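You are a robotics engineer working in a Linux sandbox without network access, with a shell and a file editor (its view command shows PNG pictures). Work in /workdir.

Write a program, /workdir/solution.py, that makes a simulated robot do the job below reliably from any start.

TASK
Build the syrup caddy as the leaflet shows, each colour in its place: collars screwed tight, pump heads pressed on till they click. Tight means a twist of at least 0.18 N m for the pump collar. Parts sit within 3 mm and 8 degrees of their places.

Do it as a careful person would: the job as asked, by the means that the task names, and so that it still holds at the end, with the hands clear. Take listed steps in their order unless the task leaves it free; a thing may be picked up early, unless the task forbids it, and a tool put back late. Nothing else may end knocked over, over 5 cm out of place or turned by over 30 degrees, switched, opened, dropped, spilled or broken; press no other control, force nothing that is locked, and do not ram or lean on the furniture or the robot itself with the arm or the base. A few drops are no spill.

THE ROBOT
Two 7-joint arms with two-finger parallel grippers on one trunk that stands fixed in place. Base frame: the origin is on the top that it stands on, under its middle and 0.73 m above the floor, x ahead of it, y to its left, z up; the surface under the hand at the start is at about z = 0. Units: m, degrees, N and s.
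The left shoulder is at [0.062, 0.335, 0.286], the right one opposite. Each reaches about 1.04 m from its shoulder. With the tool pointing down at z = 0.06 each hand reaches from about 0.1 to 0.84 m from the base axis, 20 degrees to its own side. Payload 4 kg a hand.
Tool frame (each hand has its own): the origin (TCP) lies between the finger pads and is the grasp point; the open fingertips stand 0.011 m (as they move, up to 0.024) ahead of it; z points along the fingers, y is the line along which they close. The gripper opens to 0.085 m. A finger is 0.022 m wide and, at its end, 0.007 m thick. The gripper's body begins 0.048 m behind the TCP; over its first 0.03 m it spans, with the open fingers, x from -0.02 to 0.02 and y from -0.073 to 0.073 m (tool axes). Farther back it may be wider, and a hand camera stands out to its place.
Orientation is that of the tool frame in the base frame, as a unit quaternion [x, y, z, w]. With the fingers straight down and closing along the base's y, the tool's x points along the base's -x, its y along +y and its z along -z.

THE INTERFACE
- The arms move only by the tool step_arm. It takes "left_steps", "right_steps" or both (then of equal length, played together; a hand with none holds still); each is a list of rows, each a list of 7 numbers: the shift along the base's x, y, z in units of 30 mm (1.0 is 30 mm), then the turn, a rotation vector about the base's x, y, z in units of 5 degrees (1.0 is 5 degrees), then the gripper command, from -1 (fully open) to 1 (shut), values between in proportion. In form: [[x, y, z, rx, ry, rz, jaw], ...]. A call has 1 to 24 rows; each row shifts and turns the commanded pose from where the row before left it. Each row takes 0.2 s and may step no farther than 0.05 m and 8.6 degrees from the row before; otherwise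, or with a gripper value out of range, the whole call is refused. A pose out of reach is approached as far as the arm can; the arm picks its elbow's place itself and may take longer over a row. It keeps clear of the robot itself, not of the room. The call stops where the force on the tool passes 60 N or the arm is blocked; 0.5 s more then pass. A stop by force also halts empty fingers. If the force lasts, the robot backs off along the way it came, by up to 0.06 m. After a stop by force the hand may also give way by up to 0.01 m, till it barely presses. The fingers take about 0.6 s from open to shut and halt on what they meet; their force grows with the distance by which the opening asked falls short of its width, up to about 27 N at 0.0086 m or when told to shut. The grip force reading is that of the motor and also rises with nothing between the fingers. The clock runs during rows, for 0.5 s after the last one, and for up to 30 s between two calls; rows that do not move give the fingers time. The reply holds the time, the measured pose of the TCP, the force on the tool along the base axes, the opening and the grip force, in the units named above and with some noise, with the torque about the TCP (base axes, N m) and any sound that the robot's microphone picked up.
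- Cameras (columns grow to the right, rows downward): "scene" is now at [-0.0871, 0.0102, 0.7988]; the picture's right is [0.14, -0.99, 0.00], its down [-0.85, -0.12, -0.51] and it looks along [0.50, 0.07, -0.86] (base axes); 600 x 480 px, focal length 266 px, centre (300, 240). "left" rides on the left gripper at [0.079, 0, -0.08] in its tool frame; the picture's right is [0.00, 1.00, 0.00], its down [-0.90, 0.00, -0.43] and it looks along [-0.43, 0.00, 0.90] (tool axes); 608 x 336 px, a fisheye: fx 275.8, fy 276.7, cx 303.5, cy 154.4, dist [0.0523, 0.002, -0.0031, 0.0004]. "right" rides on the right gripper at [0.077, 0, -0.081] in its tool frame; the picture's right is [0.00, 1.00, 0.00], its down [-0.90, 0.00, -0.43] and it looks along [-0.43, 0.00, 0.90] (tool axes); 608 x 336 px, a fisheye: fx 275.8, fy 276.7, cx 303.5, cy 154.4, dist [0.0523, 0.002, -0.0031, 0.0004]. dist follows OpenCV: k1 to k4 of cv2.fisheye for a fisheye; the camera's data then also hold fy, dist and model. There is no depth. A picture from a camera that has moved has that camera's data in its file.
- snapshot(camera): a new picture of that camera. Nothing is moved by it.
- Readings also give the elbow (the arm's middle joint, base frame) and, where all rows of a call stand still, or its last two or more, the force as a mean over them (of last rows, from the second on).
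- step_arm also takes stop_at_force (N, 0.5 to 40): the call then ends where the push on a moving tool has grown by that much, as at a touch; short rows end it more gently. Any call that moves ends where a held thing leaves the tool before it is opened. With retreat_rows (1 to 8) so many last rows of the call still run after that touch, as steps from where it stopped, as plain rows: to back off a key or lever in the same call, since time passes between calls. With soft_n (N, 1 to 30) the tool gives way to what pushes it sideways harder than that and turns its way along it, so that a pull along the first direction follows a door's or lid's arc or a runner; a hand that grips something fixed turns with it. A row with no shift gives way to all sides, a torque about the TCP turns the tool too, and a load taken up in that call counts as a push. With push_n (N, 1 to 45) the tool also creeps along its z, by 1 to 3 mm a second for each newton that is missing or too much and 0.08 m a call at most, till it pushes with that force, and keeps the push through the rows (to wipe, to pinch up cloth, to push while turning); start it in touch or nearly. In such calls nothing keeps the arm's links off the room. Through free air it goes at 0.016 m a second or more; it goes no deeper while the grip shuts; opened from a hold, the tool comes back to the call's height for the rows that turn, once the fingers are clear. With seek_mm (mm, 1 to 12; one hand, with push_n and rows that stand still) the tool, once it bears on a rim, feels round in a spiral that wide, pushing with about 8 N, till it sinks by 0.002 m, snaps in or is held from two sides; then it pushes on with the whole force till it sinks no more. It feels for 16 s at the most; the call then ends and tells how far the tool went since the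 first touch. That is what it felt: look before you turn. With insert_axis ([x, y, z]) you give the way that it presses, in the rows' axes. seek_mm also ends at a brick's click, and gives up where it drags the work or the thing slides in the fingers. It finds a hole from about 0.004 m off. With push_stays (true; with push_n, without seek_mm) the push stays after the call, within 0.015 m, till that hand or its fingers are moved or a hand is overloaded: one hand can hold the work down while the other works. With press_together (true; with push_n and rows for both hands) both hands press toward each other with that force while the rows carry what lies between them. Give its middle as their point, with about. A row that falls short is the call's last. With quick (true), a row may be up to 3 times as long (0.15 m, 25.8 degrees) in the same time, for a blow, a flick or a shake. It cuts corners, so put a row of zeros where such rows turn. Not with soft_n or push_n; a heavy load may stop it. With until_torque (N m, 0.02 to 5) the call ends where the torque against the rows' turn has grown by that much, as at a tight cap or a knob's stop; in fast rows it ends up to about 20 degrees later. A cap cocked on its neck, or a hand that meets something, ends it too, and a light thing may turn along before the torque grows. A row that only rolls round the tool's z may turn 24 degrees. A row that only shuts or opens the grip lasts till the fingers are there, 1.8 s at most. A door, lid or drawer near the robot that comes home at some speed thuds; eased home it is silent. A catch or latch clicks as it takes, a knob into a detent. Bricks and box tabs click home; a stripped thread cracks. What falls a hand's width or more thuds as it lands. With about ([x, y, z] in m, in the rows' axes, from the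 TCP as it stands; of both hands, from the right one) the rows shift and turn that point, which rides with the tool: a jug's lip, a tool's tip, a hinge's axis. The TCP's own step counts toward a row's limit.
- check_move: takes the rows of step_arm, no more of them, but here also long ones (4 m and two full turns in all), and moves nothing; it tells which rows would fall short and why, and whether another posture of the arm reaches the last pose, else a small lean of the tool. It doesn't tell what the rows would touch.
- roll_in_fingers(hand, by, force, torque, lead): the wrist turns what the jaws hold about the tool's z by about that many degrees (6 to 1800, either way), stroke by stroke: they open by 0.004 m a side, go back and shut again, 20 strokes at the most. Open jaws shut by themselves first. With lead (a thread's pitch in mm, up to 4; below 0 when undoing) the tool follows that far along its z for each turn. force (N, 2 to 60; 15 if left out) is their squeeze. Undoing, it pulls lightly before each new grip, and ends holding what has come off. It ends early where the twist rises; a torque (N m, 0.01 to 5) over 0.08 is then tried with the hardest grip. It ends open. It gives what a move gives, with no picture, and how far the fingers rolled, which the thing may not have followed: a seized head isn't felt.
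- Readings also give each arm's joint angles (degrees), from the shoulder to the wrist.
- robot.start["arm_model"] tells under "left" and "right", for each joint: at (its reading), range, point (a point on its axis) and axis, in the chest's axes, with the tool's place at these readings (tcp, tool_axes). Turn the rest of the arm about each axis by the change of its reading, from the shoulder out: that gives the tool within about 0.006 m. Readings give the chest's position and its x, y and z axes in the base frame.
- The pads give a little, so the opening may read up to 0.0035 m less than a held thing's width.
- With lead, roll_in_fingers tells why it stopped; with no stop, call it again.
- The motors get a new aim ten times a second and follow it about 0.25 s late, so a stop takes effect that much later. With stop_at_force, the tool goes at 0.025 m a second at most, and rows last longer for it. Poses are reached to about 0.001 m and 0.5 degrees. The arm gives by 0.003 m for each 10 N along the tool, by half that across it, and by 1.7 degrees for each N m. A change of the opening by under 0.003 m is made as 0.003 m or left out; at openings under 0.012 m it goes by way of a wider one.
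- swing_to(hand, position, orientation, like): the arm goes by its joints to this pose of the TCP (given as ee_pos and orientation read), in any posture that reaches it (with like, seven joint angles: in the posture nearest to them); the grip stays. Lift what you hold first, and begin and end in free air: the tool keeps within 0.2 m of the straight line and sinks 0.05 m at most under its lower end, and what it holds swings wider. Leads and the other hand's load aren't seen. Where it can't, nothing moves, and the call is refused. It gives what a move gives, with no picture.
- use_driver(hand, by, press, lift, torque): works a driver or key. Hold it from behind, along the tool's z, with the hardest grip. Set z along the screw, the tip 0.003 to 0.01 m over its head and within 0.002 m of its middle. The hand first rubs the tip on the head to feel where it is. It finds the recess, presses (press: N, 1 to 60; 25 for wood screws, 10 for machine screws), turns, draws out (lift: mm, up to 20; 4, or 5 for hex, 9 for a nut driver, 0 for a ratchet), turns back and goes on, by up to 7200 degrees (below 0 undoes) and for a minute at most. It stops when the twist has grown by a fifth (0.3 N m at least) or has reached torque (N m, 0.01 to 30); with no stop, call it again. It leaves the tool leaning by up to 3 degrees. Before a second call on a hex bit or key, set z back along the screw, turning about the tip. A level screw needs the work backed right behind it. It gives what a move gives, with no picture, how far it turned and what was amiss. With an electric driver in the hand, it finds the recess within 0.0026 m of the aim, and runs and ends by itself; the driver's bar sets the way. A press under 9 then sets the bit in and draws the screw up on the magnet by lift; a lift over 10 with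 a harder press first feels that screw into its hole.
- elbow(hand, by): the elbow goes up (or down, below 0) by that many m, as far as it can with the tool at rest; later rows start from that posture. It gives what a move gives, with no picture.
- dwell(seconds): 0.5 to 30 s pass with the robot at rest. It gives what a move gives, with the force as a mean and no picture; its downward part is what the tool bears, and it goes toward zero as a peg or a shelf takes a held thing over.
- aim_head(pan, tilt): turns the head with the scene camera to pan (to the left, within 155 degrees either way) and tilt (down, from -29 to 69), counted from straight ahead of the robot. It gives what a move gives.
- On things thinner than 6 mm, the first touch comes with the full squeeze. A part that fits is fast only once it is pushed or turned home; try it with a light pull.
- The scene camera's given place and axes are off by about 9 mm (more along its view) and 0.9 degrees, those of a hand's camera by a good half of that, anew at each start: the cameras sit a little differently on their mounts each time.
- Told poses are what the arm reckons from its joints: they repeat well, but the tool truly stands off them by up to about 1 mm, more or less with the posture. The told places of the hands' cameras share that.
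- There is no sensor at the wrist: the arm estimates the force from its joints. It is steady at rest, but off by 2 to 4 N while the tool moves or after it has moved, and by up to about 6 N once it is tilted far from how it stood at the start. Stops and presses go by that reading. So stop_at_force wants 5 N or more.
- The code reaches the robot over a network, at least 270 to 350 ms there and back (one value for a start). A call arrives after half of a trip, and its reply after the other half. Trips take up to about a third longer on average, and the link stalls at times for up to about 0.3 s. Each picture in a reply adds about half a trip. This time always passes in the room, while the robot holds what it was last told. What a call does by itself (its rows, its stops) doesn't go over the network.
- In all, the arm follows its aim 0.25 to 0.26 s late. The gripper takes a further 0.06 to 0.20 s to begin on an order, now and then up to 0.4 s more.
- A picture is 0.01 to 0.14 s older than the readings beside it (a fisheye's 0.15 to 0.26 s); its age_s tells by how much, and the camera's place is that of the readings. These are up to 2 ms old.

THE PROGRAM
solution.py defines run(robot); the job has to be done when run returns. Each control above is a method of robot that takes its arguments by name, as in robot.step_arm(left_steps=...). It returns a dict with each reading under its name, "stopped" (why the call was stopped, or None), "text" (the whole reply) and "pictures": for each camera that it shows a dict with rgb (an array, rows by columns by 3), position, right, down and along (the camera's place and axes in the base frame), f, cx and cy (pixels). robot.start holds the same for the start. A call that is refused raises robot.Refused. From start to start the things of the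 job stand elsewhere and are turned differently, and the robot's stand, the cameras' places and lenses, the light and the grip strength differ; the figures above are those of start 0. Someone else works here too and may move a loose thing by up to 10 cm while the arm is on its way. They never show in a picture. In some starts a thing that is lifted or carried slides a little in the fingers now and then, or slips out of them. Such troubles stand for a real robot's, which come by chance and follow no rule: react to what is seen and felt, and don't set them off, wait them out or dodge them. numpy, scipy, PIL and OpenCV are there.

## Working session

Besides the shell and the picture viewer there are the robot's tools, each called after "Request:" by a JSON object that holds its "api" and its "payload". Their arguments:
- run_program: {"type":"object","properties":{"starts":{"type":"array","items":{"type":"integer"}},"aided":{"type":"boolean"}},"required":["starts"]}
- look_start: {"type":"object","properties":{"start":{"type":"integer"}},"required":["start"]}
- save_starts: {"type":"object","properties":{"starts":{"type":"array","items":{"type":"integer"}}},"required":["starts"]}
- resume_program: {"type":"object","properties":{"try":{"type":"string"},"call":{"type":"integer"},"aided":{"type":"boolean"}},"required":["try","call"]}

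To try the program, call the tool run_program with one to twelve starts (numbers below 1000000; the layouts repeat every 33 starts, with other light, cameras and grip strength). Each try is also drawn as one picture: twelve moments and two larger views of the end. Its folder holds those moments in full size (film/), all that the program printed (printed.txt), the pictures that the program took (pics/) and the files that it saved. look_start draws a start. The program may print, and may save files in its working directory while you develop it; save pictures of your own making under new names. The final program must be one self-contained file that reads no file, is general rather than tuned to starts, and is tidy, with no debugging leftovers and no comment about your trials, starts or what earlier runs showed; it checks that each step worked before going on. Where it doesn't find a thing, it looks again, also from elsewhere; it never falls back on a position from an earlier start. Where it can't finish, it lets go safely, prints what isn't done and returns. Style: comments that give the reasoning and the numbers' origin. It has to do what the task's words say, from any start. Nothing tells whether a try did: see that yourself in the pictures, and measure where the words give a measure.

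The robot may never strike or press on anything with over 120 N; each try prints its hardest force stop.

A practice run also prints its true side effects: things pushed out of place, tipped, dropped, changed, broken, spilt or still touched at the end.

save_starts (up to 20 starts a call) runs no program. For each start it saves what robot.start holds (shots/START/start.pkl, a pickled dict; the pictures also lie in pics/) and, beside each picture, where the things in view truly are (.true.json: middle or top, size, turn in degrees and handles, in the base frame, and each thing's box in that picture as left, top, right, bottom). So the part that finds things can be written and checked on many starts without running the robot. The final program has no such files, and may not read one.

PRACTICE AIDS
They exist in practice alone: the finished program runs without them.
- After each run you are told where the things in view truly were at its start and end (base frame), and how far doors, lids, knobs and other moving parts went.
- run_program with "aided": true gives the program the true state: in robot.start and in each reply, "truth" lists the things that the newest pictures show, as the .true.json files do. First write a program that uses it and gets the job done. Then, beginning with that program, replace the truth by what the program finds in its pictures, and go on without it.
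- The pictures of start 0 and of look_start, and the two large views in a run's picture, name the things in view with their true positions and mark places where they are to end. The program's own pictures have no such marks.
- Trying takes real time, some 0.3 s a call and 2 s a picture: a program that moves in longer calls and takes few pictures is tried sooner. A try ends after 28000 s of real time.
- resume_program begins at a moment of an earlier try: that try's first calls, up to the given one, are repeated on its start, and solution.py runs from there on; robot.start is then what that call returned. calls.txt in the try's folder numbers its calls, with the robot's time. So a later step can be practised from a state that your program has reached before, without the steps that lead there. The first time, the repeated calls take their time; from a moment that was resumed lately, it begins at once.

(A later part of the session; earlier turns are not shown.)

```bash
cd /workdir; wc -l src/*.py; ls runs | tail -15; cat src/p0_geometry.py src/p1_things.py
```

```text
   129 src/p0_geometry.py
   111 src/p1_things.py
   135 src/p2_view.py
   185 src/p3_fit.py
   298 src/p4_world.py
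   237 src/p5_arm.py
   259 src/p6_plan.py
   555 src/p7_job.py
  1909 total
013_start14
013_start16
013_start2
013_start20
013_start3
014_start0
014_start1
014_start11
014_start12
014_start24
014_start30
014_start4
014_start5
014_start6
014_start8
"""Builds the syrup caddy in the leaflet's order: bottles, pumps, collars, heads, name plates.

The hand cameras survey the top and are calibrated on those same pictures. Each part is found by
fitting its outline to several pictures. One planner moves every part: it tries grasps with both arms
against a model of the room, and sets a part down or hands it over where no single grasp will do.
Lengths are in metres and angles in degrees unless a name or a comment says otherwise.
"""
import functools
import itertools
from dataclasses import dataclass, field

import cv2
import numpy as np
from scipy import ndimage
from scipy.optimize import least_squares
from scipy.spatial.transform import Rotation

MM = 0.001
UP = np.array([0.0, 0.0, 1.0])


class Trouble(Exception):
    """A step didn't work; the caller looks again and tries anew."""


class NoWay(Trouble):
    """No grasp gets a part to its place as things stand."""


# ---------------------------------------------------------------------------------------- geometry

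def shift(x=0.0, y=0.0, z=0.0):
    pose = np.eye(4)
    pose[:3, 3] = x, y, z
    return pose


def turn(axis, degrees):
    """The pose that turns about 'x', 'y', 'z' or a unit vector."""
    axis = np.eye(3)['xyz'.index(axis)] if isinstance(axis, str) else np.asarray(axis)
    pose = np.eye(4)
    pose[:3, :3] = Rotation.from_rotvec(axis * np.radians(degrees)).as_matrix()
    return pose


def inverse(pose):
    return np.linalg.inv(pose)


def carry(pose, points):
    """Points given in the pose's frame, in the outer frame. Many poses give many sets of points."""
    return points @ np.swapaxes(pose[..., :3, :3], -1, -2) + (pose[:3, 3] if pose.ndim == 2 else pose[:, None, :3, 3])


def moved(pose, by):
    """The pose (or poses) shifted along the outer frame's axes."""
    pose = pose.copy()
    pose[..., :3, 3] += by
    return pose


def norm(vectors):
    return np.sqrt(np.einsum('...i,...i', vectors, vectors))


def unit(vectors):
    return vectors / np.maximum(norm(vectors), 1e-12)[..., None]


def cross(a, b):
    """As np.cross, but several times quicker on small arrays."""
    return a[..., [1, 2, 0]] * b[..., [2, 0, 1]] - a[..., [2, 0, 1]] * b[..., [1, 2, 0]]


def angle_between(a, b):
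    return np.degrees(np.arccos(np.clip(np.sum(unit(a) * unit(b), -1), -1, 1)))


def tilt_of(pose):
    return angle_between(pose[..., :3, 2], UP)


def yaw_of(pose):
    return np.degrees(np.arctan2(pose[1, 0], pose[0, 0]))


def grid(*axes):
    return np.stack(np.meshgrid(*axes, indexing='ij'), -1)


def tool_pose(x, y, z, yaw=0.0, pitch=0.0):
    """Fingers down. At yaw 0 the camera is on the robot's side; pitch swings the fingertips away from it."""
    return shift(x, y, z) @ turn('z', yaw) @ turn('y', 180 - pitch)


class Prism:
    """An upright prism with rounded corners: a box, a cylinder or anything between. Given in mm.

    `top` is the (width, depth, corner radius) of the upper face where it differs from the lower one.
    """

    def __init__(self, z0, z1, width, depth=None, radius=None, x=0.0, y=0.0, top=None):
        section = (width, width, width / 2) if depth is None else (width, depth, radius or 0.0)
        rings = [self._ring(*face, z) for face, z in ((section, z0), (top or section, z1))]
        self.corners = (np.concatenate(rings) + (x, y, 0)) * MM
        width, depth, radius = np.mean([section, top or section], 0)
        self.middle = np.array([x, y, (z0 + z1) / 2]) * MM
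        self.half = np.array([width, depth, z1 - z0]) / 2 * MM
        self.radius = radius * MM

    @staticmethod
    def _ring(width, depth, radius, z):
        steps = 1 if radius == 0 else 4 if radius < 9 else 8
        angles = (np.arange(4 * steps) + 0.5) * np.pi / 2 / steps
        spokes = np.c_[np.cos(angles), np.sin(angles)]
        ring = np.sign(spokes) * (width / 2 - radius, depth / 2 - radius) + radius * spokes
        return np.c_[ring, np.full(len(ring), z)]

    def distance(self, points):
        """Signed distance of points in the prism's own frame; below zero inside."""
        beyond = np.abs(points - self.middle) - self.half
        a, b, up = beyond[..., 0] + self.radius, beyond[..., 1] + self.radius, beyond[..., 2]
        side = np.hypot(np.maximum(a, 0), np.maximum(b, 0)) + np.minimum(np.maximum(a, b), 0) - self.radius
        return np.hypot(np.maximum(side, 0), np.maximum(up, 0)) + np.minimum(np.maximum(side, up), 0)


def apart(a, b):
    """The distance and the angle between two poses."""
    return norm(a[:3, 3] - b[:3, 3]), np.degrees(Rotation.from_matrix(a[:3, :3].T @ b[:3, :3]).magnitude())


# ------------------------------------------------------------------------------------------ things
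# All sizes were measured in the hand cameras' pictures and with the fingers. A part's frame has its
# origin under the middle of its foot and z up, as it stands in the finished caddy.

COLOURS = ('lime', 'mango', 'ginger')
PITCH = 88                      # mm from socket to socket
SOCKET_Y, SLOT_Y = 16, -40      # mm from the caddy's middle; x runs to the right as seen from the slots
BOARD = 9 * MM                  # the boards' thickness

SHAPES = {
    'bottle': [Prism(0, 75.5, 50.5, 50.5, 7.5), Prism(75.5, 89, 50.5, 50.5, 7.5, top=(27, 27, 13.5)), Prism(89, 106, 27.5)],
    'pump': [Prism(0, 59, 6), Prism(59, 69, 6, top=(20, 20, 10)), Prism(69, 96, 20), Prism(96, 99, 28),
             Prism(99, 128, 12), Prism(128, 138, 8)],
    'collar': [Prism(0, 21, 36)],
    'head': [Prism(0, 13, 21.5), Prism(13, 21, 28), Prism(21, 23, 28, top=(24.5, 24.5, 12.25)), Prism(14.5, 20, 30, 7, x=25)],
    'plate': [Prism(0, 36, 46, 4)],
    'caddy': [Prism(0, 12, 270, 110)]
             + [Prism(12, 45, 56.5, 56.5, 2, x=k * PITCH, y=SOCKET_Y) for k in (-1, 0, 1)]
             + [Prism(12, 22, 52.5, 10.5, 2, x=k * PITCH, y=SLOT_Y) for k in (-1, 0, 1)],
    'stem': [Prism(104, 128, 12), Prism(128, 138, 8)],      # what shows of a pump above its collar
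    'tube': [Prism(0, 92, 25)],
    'stand': [Prism(0, 10, 54, 12)],
}

# Edges that show within a thing's outline, such as mouths and labels: flat prisms, each with the way that it faces.
RIMS = {
    'bottle': [(Prism(106, 106, 27.5), UP), (Prism(106, 106, 22), UP)]
              + [(Prism(42, 69.5, 37 * abs(y), 37 * abs(x), x=25 * x, y=25 * y), (x, y, 0)) for x, y in ((1, 0), (0, 1), (-1, 0), (0, -1))],
    'pump': [(Prism(99, 99, 28), UP)],
    'stem': [(Prism(138, 138, 8), UP)],
    'collar': [(Prism(21, 21, 36), UP), (Prism(21, 21, 14), UP), (Prism(0, 0, 36), -UP), (Prism(0, 0, 30), -UP)],
    'head': [(Prism(23, 23, 24.5), UP), (Prism(0, 0, 21.5), -UP), (Prism(0, 0, 9), -UP)],
    'caddy': [(Prism(12, 12, 270, 110), UP)]
             + [(Prism(45, 45, 54, 54, x=k * PITCH, y=SOCKET_Y), UP) for k in (-1, 0, 1)]
             + [(Prism(22, 22, 50, 8, x=k * PITCH, y=SLOT_Y), UP) for k in (-1, 0, 1)],
}

SYMMETRY = {'bottle': 4, 'pump': 24, 'collar': 24, 'head': 1, 'plate': 2}   # round parts are tried every 15 degrees
HOLDERS = {'pump': 'tube', 'plate': 'stand'}    # what these parts stand in at the start

# Each part's foot in the finished caddy, in mm over the top. A collar first rests 9 mm higher, on its thread.
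SEATS = {'bottle': 13, 'pump': 23, 'collar': 106, 'head': 151, 'plate': 13}


def seat_of(kind, place):
    """A part's pose in the caddy's frame at the left (0), middle or right place. Spouts point over the slots."""
    spot = shift((place - 1) * PITCH * MM, (SLOT_Y if kind == 'plate' else SOCKET_Y) * MM, SEATS[kind] * MM)
    return spot @ turn('z', -90 if kind == 'head' else 0)


@dataclass(eq=False)
class Thing:
    kind: str
    colour: str = ''
    pose: np.ndarray = None
    shape: list = field(default=None, repr=False)
    seat: np.ndarray = None     # its place, as a pose in the caddy's frame
    built: bool = False
    fast: bool = False          # screwed tight or snapped on
    sure: bool = False          # whether its pose can be relied on
    since: int = 0              # the number of the first picture that shows it where it is now

    def __post_init__(self):
        self.shape = self.shape or SHAPES[self.kind]
        self.corners = np.concatenate([prism.corners for prism in self.shape])
        self.middle = UP * (self.corners[:, 2].min() + self.corners[:, 2].max()) / 2
        self.reach = norm(self.corners - self.middle).max()

    def __str__(self):
        return f'{self.colour} {self.kind}'

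    @property
    def centre(self):
        return carry(self.pose, self.middle)

    def placed(self, pose):
        """A stand-in for this thing at another pose."""
        return Thing(self.kind, self.colour, pose, self.shape)

    def distance(self, points):
        local = carry(inverse(self.pose), points)
        return np.min([prism.distance(local) for prism in self.shape], 0)


PAD_BALLS, FINGER_BALLS = 30, 78    # so many of the hand's balls, counted from the first, are its pads and its fingers


def hand_balls(opening):
    """Balls (x, y, z, radius in the tool frame) that fill the hand.

    Each finger is a parallel linkage of 57.5 mm, so its pad moves ahead by 13 mm as it shuts.
    """
    face = opening / 2 / MM
    joint = -77.5 + np.sqrt(57.5 ** 2 - (face - 5.7) ** 2)
    knuckle = np.array([55.5 + 6.6 * face / 42.5, -64 - 24 * face / 42.5])

    def link(start, end, count, across, radius):
        return [(x, side * y, z, radius) for y, z in np.linspace(start, end, count) for x in across for side in (1, -1)]

    balls = link((face + 3.75, joint + 10), (face + 3.75, joint + 41.5), 5, (-8, 0, 8), 3.9)
    balls += link((face + 9, joint + 15), (face + 24, joint - 5), 3, (-7, 7), 7)
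    balls += link((face + 25.5, joint - 14), knuckle, 3, (-8, 8), 7.5)
    balls += link((face + 7.5, joint), (18, -70), 4, (-13, 0, 13), 7)
    balls += link((10, -80), (46, -85), 3, (0,), 21)
    balls += [(0, 0, z, 40) for z in (-115, -145)]                                 # the gripper's housing
    balls += [(81, 0, -95, 20), (55, 0, -112, 18)]                                 # camera and bracket
    balls += link((11, -100), (11, -112), 2, (-43,), 18)                           # a box opposite the camera
    balls += link((0, -154), (26, -154), 2, (52,), 28)                             # the wrist's camera housing
    return np.array(balls) * MM
```

```bash
cd /workdir; cat src/p7_job.py | head -420
```

```text
# ----------------------------------------------------------------------------------------- the job

# The left hand's survey poses (x, y, z, yaw, pitch); the right hand takes their mirror images. They cover its
# half of the top from several sides, and most of them show the leaflet, whose print the calibration feeds on.
SURVEY = [(0.42, 0.06, 0.24, -10, 22), (0.40, 0.10, 0.27, 0, 0), (0.33, 0.03, 0.23, -15, -12),
          (0.42, 0.29, 0.30, 10, 0), (0.45, 0.00, 0.26, 55, 10), (0.33, 0.22, 0.29, 95, 0),
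          (0.36, 0.30, 0.29, 170, 0), (0.30, 0.08, 0.27, -170, 0), (0.42, 0.20, 0.27, -65, 5)]

# How far each kind goes into or over its counterpart (mm), and how far above that it stops for a picture:
# high enough for the camera to see past it.
DEPTH = {'bottle': 32, 'pump': 96, 'collar': 46, 'head': 10, 'plate': 9}
HOVER = {'bottle': 15, 'pump': 15, 'collar': 35, 'head': 35, 'plate': 20}
# The push that it gets (N), and how far above its place it may stop (mm): its own weight then takes it home.
PUSH = {'bottle': 15, 'pump': 8, 'collar': 8, 'head': 20, 'plate': 8}
SHORT = {'bottle': 15, 'pump': 15, 'collar': 4, 'head': 6, 'plate': 3.5}
THREAD = 9 * MM         # three turns of 3 mm
LOOSE = {'collar': THREAD, 'head': 6 * MM}      # how much higher these sit till they are made fast
TIGHT = 0.28            # N m: the 0.18 that is asked for and a margin for the wrist's estimate

# Slack of a held part along the tool's axes. One picture tells depth and lean poorly, and the grasp tells them well.
AS_GRASPED = (1.5, 1, 0.7, 1, 1.5, 4)
SLID = (3, 0.7, 4, 1.5, 10, 8)      # the pads leave a part free in their own plane,
ROCKED = (3, 1.5, 4, 4, 8, 6)       # and a bottle can also rock on its round shoulder


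def nearest_alike(kind, pose, former):
    """Of the poses that the part's symmetry makes alike, the one nearest to a former pose."""
    between = pose[:3, :3].T @ former[:3, :3]
    angle = np.degrees(np.arctan2(between[1, 0] - between[0, 1], between[0, 0] + between[1, 1]))
    step = 360 / SYMMETRY[kind] if SYMMETRY[kind] < 24 else 0.01
    return pose @ turn('z', step * round(angle / step))


class Job:
    def __init__(self, robot):
        self.world, readings = World(), dict(robot.start)
        self.arms = left, right = [Arm(name, robot, readings, self.world) for name in ('left', 'right')]
        left.other, right.other = right, left
        self.planner = Planner(self.world, self.arms)
        self.parts = []
        # The robot's own fixed parts: the two shoulder columns and the scene camera's pole between them.
        self.world.things += [rod(arm.chain.shoulder * (1, 1, 0), arm.chain.shoulder, 100) for arm in self.arms]
        self.world.things.append(rod(np.zeros(3), np.array([-0.06, 0, 0.9]), 100))

    # ------------------------------------------------------------------------------------ finding

    def survey(self, arm):
        arm.other.rest()
        arm.rise()
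        views = []
        for x, y, z, yaw, pitch in SURVEY:
            arm.travel(arm.raised(tool_pose(x, y * arm.side, z, yaw * arm.side, pitch)))
            views.append(self.look(arm))
        return views

    def learn_room(self):
        world = self.world
        world.read_leaflet(np.concatenate([calibrate(self.survey(arm)) for arm in self.arms]))
        world.map_room()
        world.caddy = Thing('caddy', 'metal')
        self.parts = [Thing(kind, {'pump': 'white', 'collar': 'black'}.get(kind, colour), seat=seat_of(kind, place))
                      for kind in SEATS for place, colour in enumerate(world.order)]
        # The big things come first, so that it is known what they hide.
        for thing in [world.caddy] + sorted(self.parts, key=lambda part: ('bottle', 'pump', 'head', 'plate', 'collar').index(part.kind)):
            thing.sure = self.recognise(thing) > 0.45
            if thing.pose is not None and thing.kind in HOLDERS and tilt_of(thing.pose) < 10:
                world.things.append(Thing(HOLDERS[thing.kind], 'grey', thing.pose))
        self.find_missing()

    def recognise(self, thing, anyhow=False):
        """Gives the thing the pose that best fits the pictures since it last moved; returns how well it fits."""
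        world = self.world
        if thing in world.things:
            world.things.remove(thing)
        views = world.views[thing.since:]
        found = [world.find_caddy(thing, views) if thing is world.caddy else world.find_part(thing, views, anyhow)]
        if thing.pose is not None and thing is not world.caddy:
            found.append(world.refit(thing, views))
        pose, share = max(found, key=lambda one: one[1])
        if pose is not None:
            self.place(thing, pose)
            world.things.append(thing)
        return share

    def place(self, thing, pose):
        """Notes a new pose. What is built into the caddy goes with it."""
        if thing is self.world.caddy and thing.pose is not None:
            for part in self.parts:
                if part.built:
                    part.pose = pose @ inverse(thing.pose) @ part.pose
        thing.pose = pose

    def lose(self, thing):
        thing.sure, thing.since = False, len(self.world.views)

    def look(self, arm):
        """Takes a picture, and notes loose parts that are no longer where it should show them."""
        view = arm.look()
        if arm.held is not None:
            view.cover(arm.held)
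        for part in self.parts:
            if part.sure and not part.built and part.kind != 'pump' and not self.holder_of(part):
                probes = carry(part.pose, 0.5 * part.middle + 0.5 * part.corners)
                pixels = view.project(probes)
                shown = (view.read(view.clear, pixels) > 0) & ~self.world.screens(part).hide(probes, view.eye)
                if norm(part.centre - view.eye) < 0.35 and shown.mean() > 0.7 and view.read(view.mask(part.colour), pixels[shown]).mean() < 15:
                    part.sure, part.since = False, view.number
        return view

    def holder_of(self, part):
        return next((arm for arm in self.arms if arm.held is part), None)

    def lookers(self, y):
        """The arms to look with, the nearer first. An arm with a load looks itself rather than wait high up."""
        return [arm for arm in self.arms if arm.held is not None] or sorted(self.arms, key=lambda arm: -arm.side * y)

    def look_at(self, spot):
        """Three pictures of a spot from as different sides as can be reached."""
        world = self.world
        for arm in self.lookers(spot[1]):
            tools = np.array([tool_pose(0, 0, 0, yaw, pitch) for yaw in range(0, 360, 20) for pitch in (-20, 0, 15, 30)])
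            # This ray, in the tool's frame, passes well above the fingertips in the picture.
            eye, ray = np.array([0.079, 0, -0.08]), tools[:, :3, :3] @ np.array([-0.25, 0, 0.97])
            tools = moved(tools, spot - 0.22 * ray - carry(tools, eye[None])[:, 0])
            tools = moved(tools, ray * ((arm.raised(tools) - tools)[:, 2, 3] / ray[:, 2])[:, None])
            joints, room = arm.chain.solve(tools)
            balls = np.concatenate([arm.chain.balls(joints)[1], carry_balls(tools, arm.load())], 1)
            obstacles = [thing for thing in world.things if thing is not arm.held] + arm.other.parked
            screens = Screens([thing for thing in world.things if thing.distance(spot) > 0.02])
            eyes = carry(tools, eye[None])[:, 0]
            worth = np.array([-9.0 if screens.hide(spot[None], one)[0] else -2 * norm(one - spot) for one in eyes])
            worth[(room < 5) | (world.clearance(balls, obstacles) < 0.02)] = -9
            if np.sum(worth > -9) < 3:
                continue
            arm.other.rest()
            arm.rise()
            earlier = [spot - view.eye for view in world.views[-3:] if norm(spot - view.eye) < 0.35] or [-UP]
            for _ in range(3):
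                novelty = np.min([angle_between(ray, one) for one in earlier], 0).clip(None, 50) / 40
                best = np.argmax(worth + novelty - 0.1 * np.abs(joints - arm.joints).max(1))
                arm.travel(tools[best])
                self.look(arm)
                earlier.append(ray[best])
                worth[best] = -9
            return

    def find(self, thing):
        """Looks for a thing where it is thought to be, then all over the top, and last wherever it seems to be."""
        share = 0.0
        for count, surveyor in enumerate([None, None, *self.lookers(0 if thing.pose is None else thing.pose[1, 3]), None]):
            if surveyor:
                self.survey(surveyor)
                self.recognise(thing)
            if thing.pose is not None:
                spot = thing.centre * (1, 1, 0) + min(thing.centre[2], 0.04) * UP
                self.look_at(spot)
                share = self.recognise(thing, anyhow=count > 0)
                if share > (0.3 if thing.kind == 'plate' else 0.4) and norm((thing.centre - spot)[:2]) < 0.08:
                    break
        thing.sure = share > 0.3
        if not thing.sure:
            raise Trouble(f"the {thing} can't be found")

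    def find_missing(self):
        for thing in [self.world.caddy] + self.parts:
            if not thing.sure:
                self.find(thing)

    def confirm(self, part, view):
        """Refines a part's pose with a close picture. False if it isn't there."""
        world = self.world
        screens = world.screens(part)
        if part.kind in HOLDERS and tilt_of(part.pose) < 10:
            pose, share = fit(part, part.pose, [view], screens, (3, 3, 0.3, 0.5, 0.5, 4), (5, 3, 2, 2))
        else:
            seen, share = fit(part, part.pose, [view], screens, (5, 5, 1, 3, 3, 10))
            if share < 0.2 or norm(carry(seen, part.middle) - part.centre) > 10 * MM:
                return False
            views = world.views[part.since:]
            pose, _ = max(world.fit_at(part, part.centre, views), world.refit(part, views), key=lambda one: one[1])
            # The other pictures settle how it rests; this one shares the hand's own error and settles where.
            pose, share = fit(part, pose, [view], screens, (3, 3, 0.3, 0.5, 0.5, 5), (3, 3, 2, 2))
        if share > 0.2:
            part.pose = nearest_alike(part.kind, pose, part.pose)
        return share > 0.2

    def measure_held(self, arm):
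        """Takes a picture and finds from it how the part sits in the fingers, where it may have slid or swung."""
        part, view = arm.held, arm.look()
        pose, share = fit(part, part.pose, [view], Screens([]), AS_GRASPED, (8, 5, 3, 2, 2), arm.tool)
        slack = ROCKED if part.kind == 'bottle' else SLID
        other, better = search(part, part.pose, view, Screens([]), slack, arm.tool)
        if better < 0.5:
            pads = shift(z=0.01)
            starts = [moved(arm.tool @ pads @ turn('y', swung) @ inverse(pads) @ inverse(arm.grasp), -slid * UP)
                      for slid in (0, 0.008, 0.016) for swung in (-30, -16, -8, 0, 8, 16, 30)]
            other, better = max([(other, better)] + [search(part, start, view, Screens([]), slack, arm.tool, 2) for start in starts],
                                key=lambda one: one[1])
        if better > share + 0.12:       # the free fit gains up to 0.1 even on a part that hasn't moved
            pose, share = other, better
        if share > 0.15:
            part.pose, arm.grasp = pose, inverse(pose) @ arm.tool
        view.cover(part)
        return view

    def measure_seat(self, part, view):
        """The pose that the part is to take, from a close picture of what it goes into or onto."""
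        world, caddy = self.world, self.world.caddy
        screens = world.screens(caddy, part)
        pose, share = fit(caddy, caddy.pose, [view], screens, (3, 3, 0.3, 0.1, 0.1, 1.5), (5, 3, 2, 1.5, 1.5))
        if share < 0.22 or norm((pose - caddy.pose)[:3, 3]) > 6 * MM:
            self.lose(caddy)
            raise Trouble("the caddy isn't where it was")
        self.place(caddy, pose)
        goal = caddy.pose @ part.seat
        # A bottle has a millimetre of play in its socket, and a pump as much in the neck: follow them upward.
        for kind in {'pump': ['bottle'], 'collar': ['bottle', 'pump'], 'head': ['collar', 'pump']}.get(part.kind, ()):
            below = self.part_at(kind, part)
            shown = Thing('stem', 'white') if kind == 'pump' else below
            start = moved(caddy.pose @ below.seat, (goal - caddy.pose @ part.seat)[:3, 3])
            pose, share = fit(shown, start, [view], world.screens(below, part), (1, 1, 0.3, 0.5, 0.5, 1), (3, 3, 2, 2))
            if share > 0.25:
                goal[:2, 3] = carry(pose, shown.corners[-1, 2] * UP)[:2]
            elif kind == 'bottle' and part.kind == 'pump' and share < 0.2:
                below.built = False
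                self.lose(below)
                raise Trouble(f"the {below} isn't in its socket")
        return goal

    def part_at(self, kind, neighbour):
        """The part of that kind that belongs to the same bottle."""
        return next(part for part in self.parts if part.kind == kind and part.seat[0, 3] == neighbour.seat[0, 3])

    # ----------------------------------------------------------------------------------- handling

    def fly_to(self, arm, tool):
        """Brings the hand to free air above a pose."""
        arm.other.rest()
        if norm((tool - arm.tool)[:2, 3]) > 0.01 or apart(tool, arm.tool)[1] > 10:
            arm.rise()
            arm.travel(arm.raised(tool))

    def come_over(self, arm, tool):
        """Brings the hand down to a pose from above, feeling for anything that isn't expected there."""
        self.fly_to(arm, tool)
        arm.go(tool, within=3 * MM, step=0.006, stop_at_force=12)

    def pick(self, part):
        for _ in range(6):
            self.find_missing()
            arm, grasp, _, _ = self.planner.to_pick(part)
            planned = part.pose
            arm.make_ready(grasp.width + GAP)
            # Someone may have moved things meanwhile: look before going down among them, and again from near by.
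            self.fly_to(arm, planned @ grasp.pose @ shift(z=-BACK))
            self.look(arm)
            if not all(other.sure for other in self.parts):
                continue
            self.come_over(arm, planned @ grasp.pose @ shift(z=-BACK))
            view = self.look(arm)
            if not self.confirm(part, view):
                part.sure, part.since = False, view.number
                self.planner.failed.append(planned @ grasp.pose)
                continue
            part.sure, tool = True, part.pose @ grasp.pose
            if apart(part.pose, planned)[1] > 12 or not all(other.sure for other in self.parts) \
                    or self.planner.rate(arm, part, tool[None], np.array([grasp.width]), measured=True)[0] == np.inf:
                continue
            for holder in self.world.things:
                if holder.kind == HOLDERS.get(part.kind) and norm((holder.pose - part.pose)[:3, 3]) < 0.01:
                    holder.pose = part.pose
            self.planner.failed.append(tool)
            self.lose(part)
            arm.go(tool @ shift(z=-BACK), within=1.5 * MM)
            self.take(arm, part, grasp, tool)
            self.planner.failed.pop()
            arm.go(arm.raised(arm.tool), within=10 * MM, step=0.02)
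            self.measure_held(arm)
            return arm
        raise Trouble(f"the {part} doesn't keep still for a grasp")

    def take(self, arm, part, grasp, tool):
        """Goes in along the fingers and shuts them. If that doesn't work, it comes out the same way."""
        start = arm.tool
        try:
            arm.go(tool, within=MM, step=0.004, stop_at_force=9)
            arm.grip(0)
            # The pads give by up to 3.5 mm, and a bottle is 4 mm narrower below its shoulder.
            if not -(8 if part.kind == 'bottle' else 4) * MM < arm.opening - grasp.width < 3 * MM:
                raise Trouble(f"the fingers didn't close on the {part} as they should")
        except Trouble:
            arm.grip(grasp.width + GAP)
            arm.go(start, within=10 * MM, step=0.015)
            raise
        # The pads have centred the part; along them it is still where it was seen.
        off = carry(inverse(tool), arm.tool[:3, 3]) * (1, 0, 1)
        arm.held, arm.grasp, arm.width, arm.mishaps, part.sure = part, grasp.pose @ shift(*off), arm.opening, 0, True

    def let_go(self, arm):
        part, arm.held = arm.held, None
        self.lose(part)
        arm.grip(max(arm.width, 6 * MM) + GAP)
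        arm.go(arm.tool @ shift(z=-BACK), within=5 * MM, step=0.015)
        part.sure = True

    def lower(self, arm, pose, depth, force):
        """Lowers the held part over the last `depth` to a pose, or till it touches."""
        tool = pose @ arm.grasp
        arm.go(moved(tool, (depth + 6 * MM) * UP), within=MM, step=0.006, stop_at_force=12)
        # A push on a chamfer shifts the part toward the hole, so the next one may get further.
        for _ in range(3):
            before = arm.tool[2, 3]
            stopped = arm.line(moved(tool, -3 * MM * UP), step=0.0025, stop_at_force=force)['stopped']
            if not stopped or before - arm.tool[2, 3] < MM or (arm.tool - tool)[2, 3] < 4 * MM:
                break

    def insert(self, arm, pose, building):
        """Puts the held part into or onto its counterpart and lets go. After a miss it feels round, then looks again."""
        part = arm.held
        depth, short = DEPTH[part.kind] * MM, SHORT[part.kind] * MM
        rest = THREAD * UP * (part.kind == 'collar')
        for _ in range(2):
            self.come_over(arm, moved(pose @ arm.grasp, rest + (depth + HOVER[part.kind] * MM) * UP))
            view = self.measure_held(arm)
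            if building:
                pose = nearest_alike(part.kind, self.measure_seat(part, view), pose)
            aim = moved(pose, rest)
            self.lower(arm, aim, depth, 6 if part.kind == 'head' else PUSH[part.kind])
            if part.kind == 'head' or (part.pose - aim)[2, 3] > short:
                part.fast = 'snap' in str(arm.feel_in(PUSH[part.kind]).get('heard'))
            if part.fast or (part.pose - aim)[2, 3] < short:
                self.let_go(arm)
                part.pose = aim
                return
            arm.go(moved(aim @ arm.grasp, (depth + 8 * MM) * UP), within=10 * MM, step=0.006)
        arm.mishaps += 1
        if building:
            self.lose(self.world.caddy)
        raise Trouble(f"the {part} doesn't go in")

    def press_head(self, arm, head):
        """Presses a head that sits loose on its stem with the shut fingertips, which can't slide as a grip does."""
        tools = spins(head.pose, 24) @ tool_pose(0, 0, 0.023 + 0.024)       # the head's height and the fingertips' reach
        tool = tools[self.planner.rate(arm, head, moved(tools, 0.01 * UP), np.zeros(len(tools))).argmin()]
        arm.make_ready(0)
        self.come_over(arm, moved(tool, 0.02 * UP))
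        reply = arm.line(moved(tool, -0.014 * UP), step=0.002, stop_at_force=34)
        head.fast = 'snap' in str(reply.get('heard'))
        # The snap may have gone unheard; but a head that bears this push at its place is on.
        head.fast |= bool(reply['stopped']) and (arm.tool - tool)[2, 3] < 2.5 * MM
        arm.go(moved(tool, BACK * UP), within=5 * MM, step=0.015)
        if not head.fast:
            raise Trouble(f"the {head} doesn't snap on")

    def tighten(self, arm, collar):
        """Rolls the collar down its thread till the wrist feels the twist."""
        tools = spins(collar.pose, 24) @ grasps_of('collar')[0].pose
        joints, room = arm.chain.solve(tools)
        tool = tools[np.argmin(np.abs(joints[:, 6]) + 9 * (room < 5))]      # each stroke turns the wrist by 120 degrees
        arm.make_ready(36 * MM + GAP)
        self.come_over(arm, tool @ shift(z=-BACK))
        view = self.look(arm)
        pose, share = fit(collar, collar.pose, [view], self.world.screens(collar), (2, 2, 1, 1, 1, 1), (5, 3, 2, 2))
        if share < 0.2:
            collar.sure = False
            raise Trouble("the collar isn't on its neck")
        tool[:2, 3] = pose[:2, 3]
        arm.go(tool @ shift(z=-BACK), within=MM)
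        arm.go(tool, within=MM, step=0.004, stop_at_force=9)
        rolled = 0.0
        while rolled < 2200 and not collar.fast:
            reply = arm.call('roll_in_fingers', hand=arm.name, by=1200, force=20, torque=TIGHT, lead=3)
            rolled, collar.fast = rolled + max(reply['fingers rolled'], 100), 'torque' in (reply['stopped'] or '')
        self.lose(collar)
        arm.go(arm.tool @ shift(z=-BACK), within=5 * MM, step=0.015)
        if not collar.fast:
            raise Trouble("the collar doesn't get tight")
        collar.pose, collar.sure = self.world.caddy.pose @ collar.seat, True

    def set_down(self, arm, pose):
        part = arm.held
        if part.kind in HOLDERS and tilt_of(pose) < 10:
            self.insert(arm, pose, False)
        else:
            self.come_over(arm, moved(pose @ arm.grasp, 0.03 * UP))
            self.measure_held(arm)
            self.lower(arm, pose, 4 * MM, 6)
            if (part.pose - pose)[2, 3] > 8 * MM:
                raise Trouble(f'something is in the way of the {part}')
            self.let_go(arm)
            part.pose = pose
        self.look(arm)

    def get_rid(self, arm):
        """Frees the hand: on a stage if that can be done, else by laying the part down however it is held."""
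        part = arm.held
        try:
            arm.rise()
            self.measure_held(arm)
            self.set_down(arm, self.planner.to_go_on(arm, afresh=True)[1])
        except Trouble:
            if arm.held is not None:
                tool = self.planner.to_be_rid(arm)
                self.come_over(arm, moved(tool, 0.04 * UP))
                arm.line(moved(tool, -0.01 * UP), step=0.0025, stop_at_force=7)
                self.let_go(arm)
                part.sure = False

    def hand_over(self, giver, grasp):
        part, taker = giver.held, giver.other
        pose = self.planner.meeting(giver, grasp)
        taker.rest()
        giver.rise()
        giver.travel(pose @ giver.grasp)
        self.measure_held(giver)
        tool = part.pose @ grasp.pose
        taker.make_ready(grasp.width + GAP)
        taker.travel(tool @ shift(z=-1.5 * BACK))
```

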